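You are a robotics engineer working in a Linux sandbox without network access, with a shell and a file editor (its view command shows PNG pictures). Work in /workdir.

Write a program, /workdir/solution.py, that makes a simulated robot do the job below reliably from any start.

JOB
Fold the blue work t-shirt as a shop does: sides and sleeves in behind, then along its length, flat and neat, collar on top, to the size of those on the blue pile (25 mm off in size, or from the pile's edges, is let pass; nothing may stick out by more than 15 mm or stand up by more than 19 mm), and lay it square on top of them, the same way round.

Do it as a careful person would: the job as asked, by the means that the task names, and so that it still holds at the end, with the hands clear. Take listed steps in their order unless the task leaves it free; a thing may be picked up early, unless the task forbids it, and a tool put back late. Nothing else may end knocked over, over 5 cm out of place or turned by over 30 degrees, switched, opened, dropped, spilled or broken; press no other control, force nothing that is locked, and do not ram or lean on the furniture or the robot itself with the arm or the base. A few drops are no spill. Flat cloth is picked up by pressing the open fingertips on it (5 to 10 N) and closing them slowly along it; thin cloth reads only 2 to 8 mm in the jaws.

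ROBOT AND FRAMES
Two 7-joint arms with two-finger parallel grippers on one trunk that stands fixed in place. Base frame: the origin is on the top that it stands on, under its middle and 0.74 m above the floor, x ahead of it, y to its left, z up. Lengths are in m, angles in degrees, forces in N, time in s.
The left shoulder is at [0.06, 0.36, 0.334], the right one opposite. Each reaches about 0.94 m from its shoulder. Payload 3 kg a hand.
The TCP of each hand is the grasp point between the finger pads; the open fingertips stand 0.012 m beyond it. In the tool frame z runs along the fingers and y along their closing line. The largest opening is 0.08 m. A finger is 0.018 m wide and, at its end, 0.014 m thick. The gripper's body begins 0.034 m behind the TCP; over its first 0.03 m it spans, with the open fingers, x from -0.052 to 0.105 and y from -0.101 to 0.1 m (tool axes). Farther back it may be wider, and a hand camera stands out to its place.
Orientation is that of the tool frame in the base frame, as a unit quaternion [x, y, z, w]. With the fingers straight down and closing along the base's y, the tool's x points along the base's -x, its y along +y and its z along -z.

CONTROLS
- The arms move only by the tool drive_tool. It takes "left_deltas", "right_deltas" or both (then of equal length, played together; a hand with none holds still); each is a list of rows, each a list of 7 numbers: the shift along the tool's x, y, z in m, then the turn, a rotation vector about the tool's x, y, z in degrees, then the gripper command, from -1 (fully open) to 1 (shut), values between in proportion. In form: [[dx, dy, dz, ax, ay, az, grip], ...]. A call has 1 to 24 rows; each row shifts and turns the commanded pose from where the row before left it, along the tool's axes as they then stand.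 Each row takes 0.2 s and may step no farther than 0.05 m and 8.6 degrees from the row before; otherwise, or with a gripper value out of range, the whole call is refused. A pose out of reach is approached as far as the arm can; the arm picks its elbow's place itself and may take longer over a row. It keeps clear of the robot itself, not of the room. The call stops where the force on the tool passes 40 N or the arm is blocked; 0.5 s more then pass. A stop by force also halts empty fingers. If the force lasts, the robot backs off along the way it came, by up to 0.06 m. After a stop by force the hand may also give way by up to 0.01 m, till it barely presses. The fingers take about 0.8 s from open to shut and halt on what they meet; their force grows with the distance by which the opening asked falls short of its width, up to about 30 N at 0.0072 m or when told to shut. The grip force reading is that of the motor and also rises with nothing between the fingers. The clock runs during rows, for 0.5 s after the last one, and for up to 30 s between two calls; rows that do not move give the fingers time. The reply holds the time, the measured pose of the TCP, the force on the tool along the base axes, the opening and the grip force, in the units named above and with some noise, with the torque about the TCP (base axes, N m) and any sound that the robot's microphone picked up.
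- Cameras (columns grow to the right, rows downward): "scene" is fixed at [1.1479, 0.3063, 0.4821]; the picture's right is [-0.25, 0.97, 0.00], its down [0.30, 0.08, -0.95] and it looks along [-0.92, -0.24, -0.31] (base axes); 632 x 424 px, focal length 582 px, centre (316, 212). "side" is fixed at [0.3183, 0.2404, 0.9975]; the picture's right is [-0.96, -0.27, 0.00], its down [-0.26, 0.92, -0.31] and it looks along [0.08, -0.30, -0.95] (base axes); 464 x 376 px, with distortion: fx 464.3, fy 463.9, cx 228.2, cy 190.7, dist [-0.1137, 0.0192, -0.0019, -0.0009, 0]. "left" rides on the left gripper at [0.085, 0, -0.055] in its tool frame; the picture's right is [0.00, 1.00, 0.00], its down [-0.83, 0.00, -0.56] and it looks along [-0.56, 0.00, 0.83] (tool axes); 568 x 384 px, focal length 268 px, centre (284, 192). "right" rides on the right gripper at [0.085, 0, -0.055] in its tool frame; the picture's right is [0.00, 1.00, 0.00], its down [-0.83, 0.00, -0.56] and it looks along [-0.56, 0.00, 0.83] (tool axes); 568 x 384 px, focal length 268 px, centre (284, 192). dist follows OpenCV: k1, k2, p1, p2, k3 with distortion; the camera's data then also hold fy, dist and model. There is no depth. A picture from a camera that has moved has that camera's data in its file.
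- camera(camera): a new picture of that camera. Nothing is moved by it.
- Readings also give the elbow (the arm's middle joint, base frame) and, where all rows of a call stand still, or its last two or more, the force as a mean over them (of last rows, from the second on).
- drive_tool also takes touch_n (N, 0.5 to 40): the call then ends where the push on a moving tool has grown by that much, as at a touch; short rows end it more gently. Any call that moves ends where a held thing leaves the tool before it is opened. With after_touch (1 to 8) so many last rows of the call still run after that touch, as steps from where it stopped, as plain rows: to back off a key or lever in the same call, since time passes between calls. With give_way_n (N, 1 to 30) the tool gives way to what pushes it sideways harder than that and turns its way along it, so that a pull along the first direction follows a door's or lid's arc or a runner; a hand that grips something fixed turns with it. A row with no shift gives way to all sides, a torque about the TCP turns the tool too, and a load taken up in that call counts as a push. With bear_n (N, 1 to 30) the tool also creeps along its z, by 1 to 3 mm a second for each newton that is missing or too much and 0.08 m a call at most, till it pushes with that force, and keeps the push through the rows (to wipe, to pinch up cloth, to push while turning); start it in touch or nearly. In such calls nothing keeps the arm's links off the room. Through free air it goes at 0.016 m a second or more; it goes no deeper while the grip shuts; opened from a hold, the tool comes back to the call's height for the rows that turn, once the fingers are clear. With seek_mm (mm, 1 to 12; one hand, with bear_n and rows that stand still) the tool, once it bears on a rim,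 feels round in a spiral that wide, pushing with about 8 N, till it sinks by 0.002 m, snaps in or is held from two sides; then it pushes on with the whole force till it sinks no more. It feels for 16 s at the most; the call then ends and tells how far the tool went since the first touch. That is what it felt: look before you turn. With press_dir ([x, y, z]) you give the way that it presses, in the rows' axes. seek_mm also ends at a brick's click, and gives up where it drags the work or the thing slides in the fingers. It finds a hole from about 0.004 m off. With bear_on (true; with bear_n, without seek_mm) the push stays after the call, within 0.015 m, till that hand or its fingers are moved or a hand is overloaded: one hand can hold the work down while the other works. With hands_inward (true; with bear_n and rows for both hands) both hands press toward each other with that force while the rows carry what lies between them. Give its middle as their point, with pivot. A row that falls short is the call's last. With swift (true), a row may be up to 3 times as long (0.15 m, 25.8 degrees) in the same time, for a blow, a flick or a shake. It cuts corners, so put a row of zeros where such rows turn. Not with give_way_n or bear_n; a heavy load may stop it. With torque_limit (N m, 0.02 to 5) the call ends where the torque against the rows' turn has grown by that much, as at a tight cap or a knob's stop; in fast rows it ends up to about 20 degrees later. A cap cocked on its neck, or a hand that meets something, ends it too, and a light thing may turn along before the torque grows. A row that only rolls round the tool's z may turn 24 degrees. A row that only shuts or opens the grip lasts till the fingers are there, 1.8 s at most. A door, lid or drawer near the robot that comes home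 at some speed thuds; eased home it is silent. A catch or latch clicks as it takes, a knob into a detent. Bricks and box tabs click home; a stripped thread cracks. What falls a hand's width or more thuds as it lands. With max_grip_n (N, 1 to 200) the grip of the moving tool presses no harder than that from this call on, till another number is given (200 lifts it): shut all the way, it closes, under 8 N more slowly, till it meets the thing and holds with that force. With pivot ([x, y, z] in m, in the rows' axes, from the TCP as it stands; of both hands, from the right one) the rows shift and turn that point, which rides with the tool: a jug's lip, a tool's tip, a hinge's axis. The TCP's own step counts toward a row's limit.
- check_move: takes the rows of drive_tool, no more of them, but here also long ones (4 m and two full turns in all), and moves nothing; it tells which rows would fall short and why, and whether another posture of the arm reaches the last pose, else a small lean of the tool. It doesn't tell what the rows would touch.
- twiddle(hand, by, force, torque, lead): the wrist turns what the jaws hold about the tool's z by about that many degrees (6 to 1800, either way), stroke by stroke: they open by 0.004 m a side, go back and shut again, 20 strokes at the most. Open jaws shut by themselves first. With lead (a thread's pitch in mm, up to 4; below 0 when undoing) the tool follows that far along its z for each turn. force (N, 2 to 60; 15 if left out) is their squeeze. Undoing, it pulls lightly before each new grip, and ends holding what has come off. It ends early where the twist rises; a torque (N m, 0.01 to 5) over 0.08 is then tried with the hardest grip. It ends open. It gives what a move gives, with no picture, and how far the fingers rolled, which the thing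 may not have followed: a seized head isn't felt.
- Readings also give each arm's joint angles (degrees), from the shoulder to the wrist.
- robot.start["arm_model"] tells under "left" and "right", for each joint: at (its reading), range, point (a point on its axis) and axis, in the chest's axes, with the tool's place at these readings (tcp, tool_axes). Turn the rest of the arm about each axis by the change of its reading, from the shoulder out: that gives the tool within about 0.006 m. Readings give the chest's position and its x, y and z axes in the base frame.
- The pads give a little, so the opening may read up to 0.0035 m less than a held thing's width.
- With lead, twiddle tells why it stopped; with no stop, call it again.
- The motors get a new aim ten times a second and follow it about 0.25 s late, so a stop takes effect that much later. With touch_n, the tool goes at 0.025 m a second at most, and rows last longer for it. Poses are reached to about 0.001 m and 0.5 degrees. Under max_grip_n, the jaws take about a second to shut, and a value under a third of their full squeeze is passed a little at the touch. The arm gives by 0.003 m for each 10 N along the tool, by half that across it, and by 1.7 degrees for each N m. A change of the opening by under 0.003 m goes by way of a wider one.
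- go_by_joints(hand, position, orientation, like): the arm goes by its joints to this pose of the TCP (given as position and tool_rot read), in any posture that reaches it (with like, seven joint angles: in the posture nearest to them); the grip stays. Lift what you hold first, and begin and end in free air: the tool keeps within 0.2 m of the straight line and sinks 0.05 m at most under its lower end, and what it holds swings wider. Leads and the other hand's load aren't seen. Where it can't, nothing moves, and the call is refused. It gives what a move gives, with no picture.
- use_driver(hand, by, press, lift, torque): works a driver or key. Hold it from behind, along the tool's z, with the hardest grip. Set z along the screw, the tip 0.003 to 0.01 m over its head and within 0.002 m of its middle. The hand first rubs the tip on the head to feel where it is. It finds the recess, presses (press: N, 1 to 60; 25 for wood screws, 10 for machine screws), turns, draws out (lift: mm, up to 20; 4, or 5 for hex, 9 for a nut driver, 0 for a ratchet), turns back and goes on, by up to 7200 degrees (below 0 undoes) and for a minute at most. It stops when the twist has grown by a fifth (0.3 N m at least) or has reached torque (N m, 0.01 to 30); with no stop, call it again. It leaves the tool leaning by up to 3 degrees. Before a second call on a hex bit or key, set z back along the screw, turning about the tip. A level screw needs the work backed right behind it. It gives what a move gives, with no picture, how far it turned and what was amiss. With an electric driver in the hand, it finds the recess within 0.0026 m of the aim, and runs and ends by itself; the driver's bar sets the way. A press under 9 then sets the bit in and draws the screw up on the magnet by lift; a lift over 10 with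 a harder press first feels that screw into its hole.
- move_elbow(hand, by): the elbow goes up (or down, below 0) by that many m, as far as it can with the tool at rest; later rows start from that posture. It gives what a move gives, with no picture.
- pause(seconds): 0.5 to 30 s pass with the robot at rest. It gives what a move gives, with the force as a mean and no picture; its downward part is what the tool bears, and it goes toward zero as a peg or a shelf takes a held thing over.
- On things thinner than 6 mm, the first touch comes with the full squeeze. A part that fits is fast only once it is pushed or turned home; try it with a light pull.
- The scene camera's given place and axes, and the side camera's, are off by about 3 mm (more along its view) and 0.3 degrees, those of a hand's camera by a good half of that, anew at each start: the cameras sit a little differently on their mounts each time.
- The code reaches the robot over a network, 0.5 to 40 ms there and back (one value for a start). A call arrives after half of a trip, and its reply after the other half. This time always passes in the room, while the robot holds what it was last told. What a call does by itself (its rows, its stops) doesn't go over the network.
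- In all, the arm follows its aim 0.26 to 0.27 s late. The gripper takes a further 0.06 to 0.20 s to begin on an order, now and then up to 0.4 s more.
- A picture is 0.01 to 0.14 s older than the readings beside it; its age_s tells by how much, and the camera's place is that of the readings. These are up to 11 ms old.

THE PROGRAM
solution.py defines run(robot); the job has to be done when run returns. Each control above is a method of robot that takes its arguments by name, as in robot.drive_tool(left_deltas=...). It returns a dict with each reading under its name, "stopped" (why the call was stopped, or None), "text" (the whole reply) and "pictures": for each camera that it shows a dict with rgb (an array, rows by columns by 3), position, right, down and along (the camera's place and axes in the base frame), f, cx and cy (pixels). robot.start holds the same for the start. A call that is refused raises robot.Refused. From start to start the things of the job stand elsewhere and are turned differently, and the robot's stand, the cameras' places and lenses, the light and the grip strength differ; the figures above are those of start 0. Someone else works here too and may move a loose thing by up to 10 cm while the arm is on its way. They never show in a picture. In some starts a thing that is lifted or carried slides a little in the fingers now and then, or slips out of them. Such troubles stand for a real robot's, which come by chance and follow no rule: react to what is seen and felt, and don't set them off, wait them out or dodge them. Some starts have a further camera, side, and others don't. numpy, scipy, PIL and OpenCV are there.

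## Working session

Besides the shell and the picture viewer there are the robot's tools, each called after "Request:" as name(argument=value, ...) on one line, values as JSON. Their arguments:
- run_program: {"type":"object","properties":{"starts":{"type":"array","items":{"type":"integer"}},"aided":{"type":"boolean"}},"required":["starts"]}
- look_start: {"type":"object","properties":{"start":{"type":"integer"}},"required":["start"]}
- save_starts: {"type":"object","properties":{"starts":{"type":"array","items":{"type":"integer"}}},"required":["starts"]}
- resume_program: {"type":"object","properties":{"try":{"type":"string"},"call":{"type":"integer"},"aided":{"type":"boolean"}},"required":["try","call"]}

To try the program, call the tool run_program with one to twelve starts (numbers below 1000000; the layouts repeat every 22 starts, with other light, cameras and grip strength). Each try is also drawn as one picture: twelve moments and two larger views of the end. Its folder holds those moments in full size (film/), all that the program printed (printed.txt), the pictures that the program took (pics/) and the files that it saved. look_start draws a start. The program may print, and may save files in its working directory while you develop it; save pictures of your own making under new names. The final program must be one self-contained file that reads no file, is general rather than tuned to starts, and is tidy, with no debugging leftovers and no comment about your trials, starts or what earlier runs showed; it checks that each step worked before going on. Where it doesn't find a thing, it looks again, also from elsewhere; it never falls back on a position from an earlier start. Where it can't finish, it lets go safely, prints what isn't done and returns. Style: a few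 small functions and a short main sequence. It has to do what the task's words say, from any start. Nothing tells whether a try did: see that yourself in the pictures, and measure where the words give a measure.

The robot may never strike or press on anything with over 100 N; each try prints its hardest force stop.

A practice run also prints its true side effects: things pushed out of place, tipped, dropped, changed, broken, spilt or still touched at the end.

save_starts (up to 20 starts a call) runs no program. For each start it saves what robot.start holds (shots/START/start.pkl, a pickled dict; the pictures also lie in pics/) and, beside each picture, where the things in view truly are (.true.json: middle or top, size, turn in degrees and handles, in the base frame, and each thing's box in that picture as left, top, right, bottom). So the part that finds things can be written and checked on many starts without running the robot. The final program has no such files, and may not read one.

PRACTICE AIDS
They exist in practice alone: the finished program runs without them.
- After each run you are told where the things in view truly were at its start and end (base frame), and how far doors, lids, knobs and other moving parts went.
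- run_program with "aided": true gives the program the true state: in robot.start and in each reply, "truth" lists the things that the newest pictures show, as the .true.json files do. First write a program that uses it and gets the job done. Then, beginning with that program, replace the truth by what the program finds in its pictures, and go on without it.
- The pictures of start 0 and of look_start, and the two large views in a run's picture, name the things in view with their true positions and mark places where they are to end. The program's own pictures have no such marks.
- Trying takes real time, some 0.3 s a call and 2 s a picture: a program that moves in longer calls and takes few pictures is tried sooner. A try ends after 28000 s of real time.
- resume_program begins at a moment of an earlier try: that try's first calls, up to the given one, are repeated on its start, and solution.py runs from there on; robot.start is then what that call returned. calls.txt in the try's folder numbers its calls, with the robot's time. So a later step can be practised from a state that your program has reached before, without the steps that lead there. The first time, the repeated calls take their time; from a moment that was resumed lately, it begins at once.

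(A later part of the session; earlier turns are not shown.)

```bash
cd /workdir && for d in runs/029_start*; do echo "== $d"; head -1 $d/log.txt; grep -E "TROUBLE|EXC|REFUSED|!" $d/log.txt | cut -c1-200; grep -E "top" $d/log.txt | tail -n 12 | cut -c1-120 | grep -E "see_packet|check_stack|pic [0-9]+ left  " ; done
```

```text
== runs/029_start12
12 {'RELAX': 0.008}
  pic 21 left see_packet:574 ('top', 0.055)
  pic 22 right check_stack:603 ('top', 0.08) ([0.366, 0.209, 0.029], -177.0) ([0.373, 0.201, 0.009], -179.0)
  pic 23 right check_stack:603 ('top', 0.08) ([0.366, 0.209, 0.029], -177.0) ([0.373, 0.201, 0.009], -179.0)
  pic 28 left  ('top', 0.078) ([0.32, 0.612, 0.029], 91.0)
  pic 29 left  ('top', 0.078) ([0.32, 0.612, 0.029], 91.0)
== runs/029_start13
13 {'COLLAR_W': 0.006, 'HEM_W': -0.018}
  pic 21 left see_packet:574 ('top', 0.045)
  pic 22 right check_stack:603 ('top', 0.077) ([0.377, 0.214, 0.029], -177.0) ([0.382, 0.206, 0.009], -179.0)
  pic 23 right check_stack:603 ('top', 0.077) ([0.377, 0.214, 0.029], -177.0) ([0.382, 0.206, 0.009], -179.0)
  pic 29 left  ('top', 0.075) ([0.329, 0.614, 0.029], 82.0)
  pic 30 left  ('top', 0.075) ([0.329, 0.614, 0.029], 82.0)
== runs/029_start14
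14 {'COLLAR_W': 0.006, 'HEM_W': -0.018, 'RELAX': 0.008, 'LIFT': 0.22}
    TROUBLE require:37 the shirt is not square on the pile
  pic 21 left see_packet:574 ('top', 0.046)
  pic 22 right check_stack:603 ('top', 0.081) ([0.371, 0.211, 0.029], -176.0) ([0.376, 0.204, 0.009], -179.0)
  pic 23 right check_stack:603 ('top', 0.081) ([0.371, 0.211, 0.029], -176.0) ([0.376, 0.204, 0.009], -179.0)
  pic 29 left  ('top', 0.078) ([0.302, 0.688, 0.029], 99.0) ([0.296, 0.681, 0.009], 97.0)
  pic 30 left  ('top', 0.078) ([0.302, 0.688, 0.029], 99.0) ([0.296, 0.681, 0.009], 97.0)
== runs/029_start15
15 {'LIFT': 0.25, 'DRAG_Z': 0.13}
  pic 21 left see_packet:574 ('top', 0.049)
  pic 22 right check_stack:603 ('top', 0.081) ([0.372, 0.218, 0.029], -177.0) ([0.377, 0.21, 0.009], -179.0)
  pic 23 right check_stack:603 ('top', 0.081) ([0.372, 0.218, 0.029], -177.0) ([0.377, 0.21, 0.009], -179.0)
  pic 29 left  ('top', 0.078) ([0.224, 0.598, 0.029], 83.0) ([0.216, 0.605, 0.009], 82.0)
  pic 30 left  ('top', 0.078) ([0.224, 0.598, 0.029], 83.0) ([0.216, 0.605, 0.009], 82.0)
== runs/029_start16
16 {'RELAX': 0.008, 'LIFT': 0.24}
  pic 21 left see_packet:574 ('top', 0.047)
  pic 22 right check_stack:603 ('top', 0.08) ([0.376, 0.214, 0.029], -177.0) ([0.381, 0.205, 0.009], -179.0)
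  pic 23 right check_stack:603 ('top', 0.08) ([0.376, 0.214, 0.029], -177.0) ([0.381, 0.205, 0.009], -179.0)
  pic 28 left  ('top', 0.077) ([0.302, 0.624, 0.029], 83.0) ([0.294, 0.631, 0.009], 82.0)
  pic 29 left  ('top', 0.077) ([0.302, 0.624, 0.029], 83.0) ([0.294, 0.631, 0.009], 82.0)
== runs/029_start17
17 {'RELAX': 0.015, 'DRAG_Z': 0.13}
  pic 21 left see_packet:574 ('top', 0.048)
  pic 22 right check_stack:603 ('top', 0.076) ([0.368, 0.215, 0.029], -178.0) ([0.374, 0.207, 0.009], -179.0)
  pic 23 right check_stack:603 ('top', 0.076) ([0.368, 0.215, 0.029], -178.0) ([0.374, 0.207, 0.009], -179.0)
  pic 29 left  ('top', 0.073) ([0.274, 0.616, 0.029], 108.0) ([0.27, 0.617, 0.009], 107.0)
  pic 30 left  ('top', 0.073) ([0.274, 0.616, 0.029], 108.0) ([0.27, 0.617, 0.009], 107.0)
== runs/029_start18
18 {'SHOULDER': 0.128, 'TENSION': 1.8}
    ! stopped in row 11 (left hand): the force on the tool passed its limit at 40 N (the readings are from after the stop); the commanded pose is now the measured one
  pic 21 left see_packet:574 ('top', 0.041)
  pic 22 right check_stack:603 ('top', 0.075) ([0.37, 0.213, 0.029], -178.0) ([0.375, 0.202, 0.009], -179.0)
  pic 23 right check_stack:603 ('top', 0.075) ([0.37, 0.213, 0.029], -178.0) ([0.375, 0.202, 0.009], -179.0)
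  pic 28 left  ('top', 0.074) ([0.251, 0.615, 0.029], 106.0) ([0.243, 0.613, 0.009], 104.0)
  pic 29 left  ('top', 0.074) ([0.251, 0.615, 0.029], 106.0) ([0.243, 0.613, 0.009], 104.0)
== runs/029_start19
19 {'COLLAR_W': 0.006, 'HEM_W': -0.03, 'SHOULDER': 0.142, 'RELAX': 0.008}
  pic 21 left see_packet:574 ('top', 0.044)
  pic 22 right check_stack:603 ('top', 0.079) ([0.375, 0.209, 0.029], -177.0) ([0.381, 0.201, 0.009], -179.0)
  pic 23 right check_stack:603 ('top', 0.079) ([0.375, 0.209, 0.029], -177.0) ([0.381, 0.201, 0.009], -179.0)
  pic 28 left  ('top', 0.074) ([0.277, 0.61, 0.029], 79.0) ([0.271, 0.614, 0.009], 78.0)
  pic 29 left  ('top', 0.074) ([0.277, 0.61, 0.029], 79.0) ([0.271, 0.614, 0.009], 78.0)
== runs/029_start20
20 {'RELAX': 0.008, 'LIFT': 0.21, 'DRAG_Z': 0.19}
    TROUBLE require:37 the shirt is not square on the pile
  pic 21 left see_packet:574 ('top', 0.048)
  pic 22 right check_stack:603 ('top', 0.078) ([0.373, 0.207, 0.029], -177.0) ([0.378, 0.2, 0.009], -179.0)
  pic 23 right check_stack:603 ('top', 0.078) ([0.373, 0.207, 0.029], -177.0) ([0.378, 0.2, 0.009], -179.0)
  pic 28 left  ('top', 0.077) ([0.28, 0.617, 0.029], 96.0) ([0.273, 0.612, 0.009], 94.0)
  pic 29 left  ('top', 0.077) ([0.28, 0.617, 0.029], 96.0) ([0.273, 0.612, 0.009], 94.0)
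== runs/029_start21
21 {'RELAX': 0.015, 'HEM_OFF': 0.11, 'COLLAR_W': 0.006}
  pic 21 left see_packet:574 ('top', 0.046)
  pic 22 right check_stack:603 ('top', 0.084) ([0.372, 0.212, 0.029], -177.0) ([0.377, 0.204, 0.009], -179.0)
  pic 23 right check_stack:603 ('top', 0.084) ([0.372, 0.212, 0.029], -177.0) ([0.377, 0.204, 0.009], -179.0)
  pic 29 left  ('top', 0.079) ([0.281, 0.652, 0.029], 81.0) ([0.274, 0.657, 0.009], 80.0)
  pic 30 left  ('top', 0.079) ([0.281, 0.652, 0.029], 81.0) ([0.274, 0.657, 0.009], 80.0)
== runs/029_start5
5 {}
  pic 21 left see_packet:574 ('top', 0.047)
  pic 22 right check_stack:603 ('top', 0.075) ([0.374, 0.209, 0.029], -178.0) ([0.38, 0.199, 0.009], -179.0)
  pic 23 right check_stack:603 ('top', 0.075) ([0.374, 0.209, 0.029], -178.0) ([0.38, 0.199, 0.009], -179.0)
  pic 29 left  ('top', 0.074) ([0.266, 0.626, 0.029], 100.0) ([0.258, 0.618, 0.009], 99.0)
  pic 30 left  ('top', 0.074) ([0.266, 0.626, 0.029], 100.0) ([0.258, 0.618, 0.009], 99.0)
== runs/029_start9
9 {'RELAX': 0.008, 'HEM_OFF': 0.09}
  pic 21 left see_packet:574 ('top', 0.045)
  pic 22 right check_stack:603 ('top', 0.082) ([0.366, 0.203, 0.029], -177.0) ([0.371, 0.196, 0.009], -179.0)
  pic 23 right check_stack:603 ('top', 0.082) ([0.366, 0.203, 0.029], -177.0) ([0.371, 0.196, 0.009], -179.0)
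  pic 28 left  ('top', 0.079) ([0.218, 0.638, 0.029], 98.0) ([0.212, 0.629, 0.009], 96.0)
  pic 29 left  ('top', 0.079) ([0.218, 0.638, 0.029], 98.0) ([0.212, 0.629, 0.009], 96.0)
```

```bash
cd /workdir && sed -n 315,365p fold.py; cat idx.py; cat pick.py; cat hm.py
```

```text
        misfit = np.minimum(abs(off[:, :51]), 0.015).mean(1) + 0.02 * (off[:, 51:] > 0).mean(1)
        return misfit.min(), heading, *origins[misfit.argmin()]

    rim = outline(mask)[::3]
    _, heading, *origin = min(fit(rim - 0.022 * unit(a), a) for a in range(-180, 180, 4))
    around = origin + np.mgrid[-8:9, -8:9].reshape(2, -1).T * 0.001
    misfit, heading, *origin = min(fit(around, a) for a in heading + np.arange(-4, 4.1, 0.5))
    return (mask, np.array(origin), heading) if misfit < 0.0045 and middle(mask)[1] < 0.45 else None


def see_work(arms, height, accept, otherwise):
    """What accept makes of the shirt at the work place, as the left hand sees it."""
    views = [looking([0.45, y], z) for y, z in ((-0.09, 0.42), (0.0, 0.48))]
    return search(arms, 'left', views, WORK, [height], lambda m: accept(m) if middle(m)[1] < 0.05 else None, otherwise)


def see_folded(arms, lengths, width, otherwise):
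    """The strip or the folded shirt, if it is of about this size."""
    def accept(mask):
        shirt = box(mask, 90)
        fits = lengths[0] < shirt.length < lengths[1] and abs(shirt.width - width) < 0.05
        return shirt if fits and abs(shirt.heading - 90) < 20 else None

    return see_work(arms, 0.01, accept, otherwise)


# ---------------------------------------------------------------- the pile

def hover(p):
    """The left hand's pose raised, and moved out to where the arm need not fold up tight."""
    out = p[:2] - BASE['left']
    return np.r_[BASE['left'] + out * max(1, 0.335 / np.linalg.norm(out)), 0.15, p[3:]]


def halfway(home):
    """Place and heading at which the pile is half turned, clear of the arm's foot."""
    chord = unit(55) - unit(home.heading)
    return home.centre + max(0.22, (0.8 - home.centre[1]) / chord[1]) * chord, 55


class Pile:
    """The blue pile, which the left hand slides over the bench."""

    def __init__(self, arms):
        self.arms, self.home, self.expected = arms, None, (BASE['left'] + [0.2, 0.3], None)
        self.see()
        self.length, self.width = self.box.length + 0.02, self.box.width + 0.008

    def see(self):
        around, heading = self.expected

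"""idx.py RUN camera stage [nth] -> 's:idx,...'"""
import sys,glob,re
run,cam,st=sys.argv[1:4]; n=int(sys.argv[4]) if len(sys.argv)>4 else 0; out=[]
for d in sorted(glob.glob(f'runs/{run}_start*'),key=lambda d:int(d.split('start')[1])):
    L=[m for m in re.findall(r'pic (\d+) (\w+) ?(\w*)',open(d+'/log.txt').read()) if m[1]==cam and m[2]==st.strip('-')]
    if len(L)>(n if n>=0 else -n-1): out.append(f"{d.split('start')[1]}:{L[n][0]}")
print(','.join(out))
"""pick.py RUN 'start:idx,start:idx,...' z x0 x1 y0 y1 res cols  (top views)   or  pick.py RUN list raw cols w"""
import sys,cv2,numpy as np,vis,ms
run=sys.argv[1]; L=[tuple(map(int,a.split(':'))) for a in sys.argv[2].split(',')]
if sys.argv[3]=='raw':
    ms.tile([(f'{s} #{i}',cv2.imread(ms.pics(ms.tries(run,[s])[0])[i])) for s,i in L],int(sys.argv[4]),int(sys.argv[5])); sys.exit()
z=float(sys.argv[3]); b=[float(a) for a in sys.argv[4:]]; ims=[]
for s,i in L:
    im=vis.top(vis.load(ms.pics(ms.tries(run,[s])[0])[i]),z,b[0:2],b[2:4],b[4]); im=(255*(im/255.)**0.7).astype('u1')
    cv2.putText(im,f'{s} #{i}',(30,32),0,.6,(0,0,255),2); ims.append(im)
c=int(b[5])
while len(ims)%c: ims.append(0*ims[0])
cv2.imwrite('pics/s.png',np.vstack([np.hstack(ims[i:i+c]) for i in range(0,len(ims),c)]))
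"""hm.py RUN 'start:idx,...' x0 x1 y0 y1 res cols : plane-sweep height maps from pictures idx, idx+1"""
import sys,cv2,numpy as np,vis,ms
from scipy import ndimage as ndi
from see import blueness
import os; Z0=float(os.environ.get("Z0",0))
def height(A,B,xr,yr,res,zs=np.arange(-0.01,0.12,0.002)):
    C=[];T=[]
    def prep(p):
        g=np.log(p['rgb'].astype('f4').sum(2)+10); g=cv2.GaussianBlur(g,(0,0),0.8)-cv2.GaussianBlur(g,(0,0),3.5); return dict(p,rgb=np.dstack([g,g,g]))
    a,b=prep(A),prep(B)
    for z in zs:
        u=vis.top(a,z,xr,yr,res,False)[...,0]; v=vis.top(b,z,xr,yr,res,False)[...,0]; s=0.006/res; f=lambda x:cv2.GaussianBlur(x,(0,0),s)
        C.append(1-f(u*v)/np.sqrt(f(u*u)*f(v*v)+1e-12)); T.append(vis.top(A,z,xr,yr,res,False))
    C=np.array(C); S=np.zeros_like(C)
    for ax in (1,2):
        for d in (1,-1):
            c=np.moveaxis(C,ax,0)[::d]; L=np.zeros_like(c); L[0]=c[0]
                p=L[i-1]; m=p.min(0); q=np.minimum(p,np.minimum(np.r_[p[1:],p[-1:]],np.r_[p[:1],p[:-1]])+0.25); L[i]=c[i]+np.minimum(q,m+3.5)-m
            S+=np.moveaxis(L[::d],0,ax)
    k=S.argmin(0); return ndi.gaussian_filter(zs[k],1),np.take_along_axis(np.array(T),k[None,...,None],0)[0]
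if __name__=='__main__':
    run=sys.argv[1]; L=[tuple(map(int,a.split(':'))) for a in sys.argv[2].split(',')]; b=[float(a) for a in sys.argv[3:]]; ims=[]
    for s,i in L:
        P=ms.pics(ms.tries(run,[s])[0]); j=next(k for k in range(i+1,len(P)) if P[k].split('_')[-1]==P[i].split('_')[-1]); H,T=height(vis.load(P[i]),vis.load(P[j]),b[0:2],b[2:4],b[4])
        m=ndi.binary_fill_holes(blueness(T[...,::-1])>0.13); im=cv2.applyColorMap(np.clip((H-Z0)/0.06*255,0,255).astype('u1'),cv2.COLORMAP_TURBO); im[~m]=255
        g=T.astype('f4').mean(2); g=np.clip(g/ (np.median(g[m])+1),0.5,1.3); im=np.where(m[...,None],np.clip(im*g[...,None]**1.5,0,255),im).astype('u1')
        vis.drawgrid(im,b[0:2],b[2:4],b[4]); e=ndi.binary_erosion(m,iterations=4)
        cv2.putText(im,f'{s} #{i} med {np.median(H[e])*1e3:.0f} p90 {np.percentile(H[e],90)*1e3:.0f} max {np.percentile(H[e],99.7)*1e3:.0f}',(30,30),0,.5,(0,0,0),1); ims.append(im)
    c=int(b[5])
    while len(ims)%c: ims.append(0*ims[0])
    out=np.vstack([np.hstack(ims[i:i+c]) for i in range(0,len(ims),c)]); bar=cv2.applyColorMap(np.tile(np.linspace(0,255,600).astype('u1'),(16,1)),cv2.COLORMAP_TURBO); out[-16:,:600]=bar
    for k in range(6): cv2.putText(out,str(k*10),(k*100,out.shape[0]-3),0,.45,(255,255,255),1)
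    cv2.imwrite('pics/s.png',out)
```

```bash
cd /workdir && python pick.py 029 $(python idx.py 029 right check_stack) 0.06 0.18 0.58 -0.02 0.46 0.00107 4 && cp pics/s.png pics/a.png && python pick.py 029 $(python idx.py 029 left see_packet) 0.015 0.18 0.58 -0.45 0.03 0.00107 4 && cp pics/s.png pics/b.png && Z0=0.039 python hm.py 029 $(python idx.py 029 left -) 0.0 0.54 0.4 0.92 0.0012 4 && cp pics/s.png pics/c.png; python pick.py 029 $(python idx.py 029 left fold_length) 0.008 0.12 0.6 -0.54 0.28 0.0018 4 && cp pics/s.png pics/d.png
```

```text
(no output)
```

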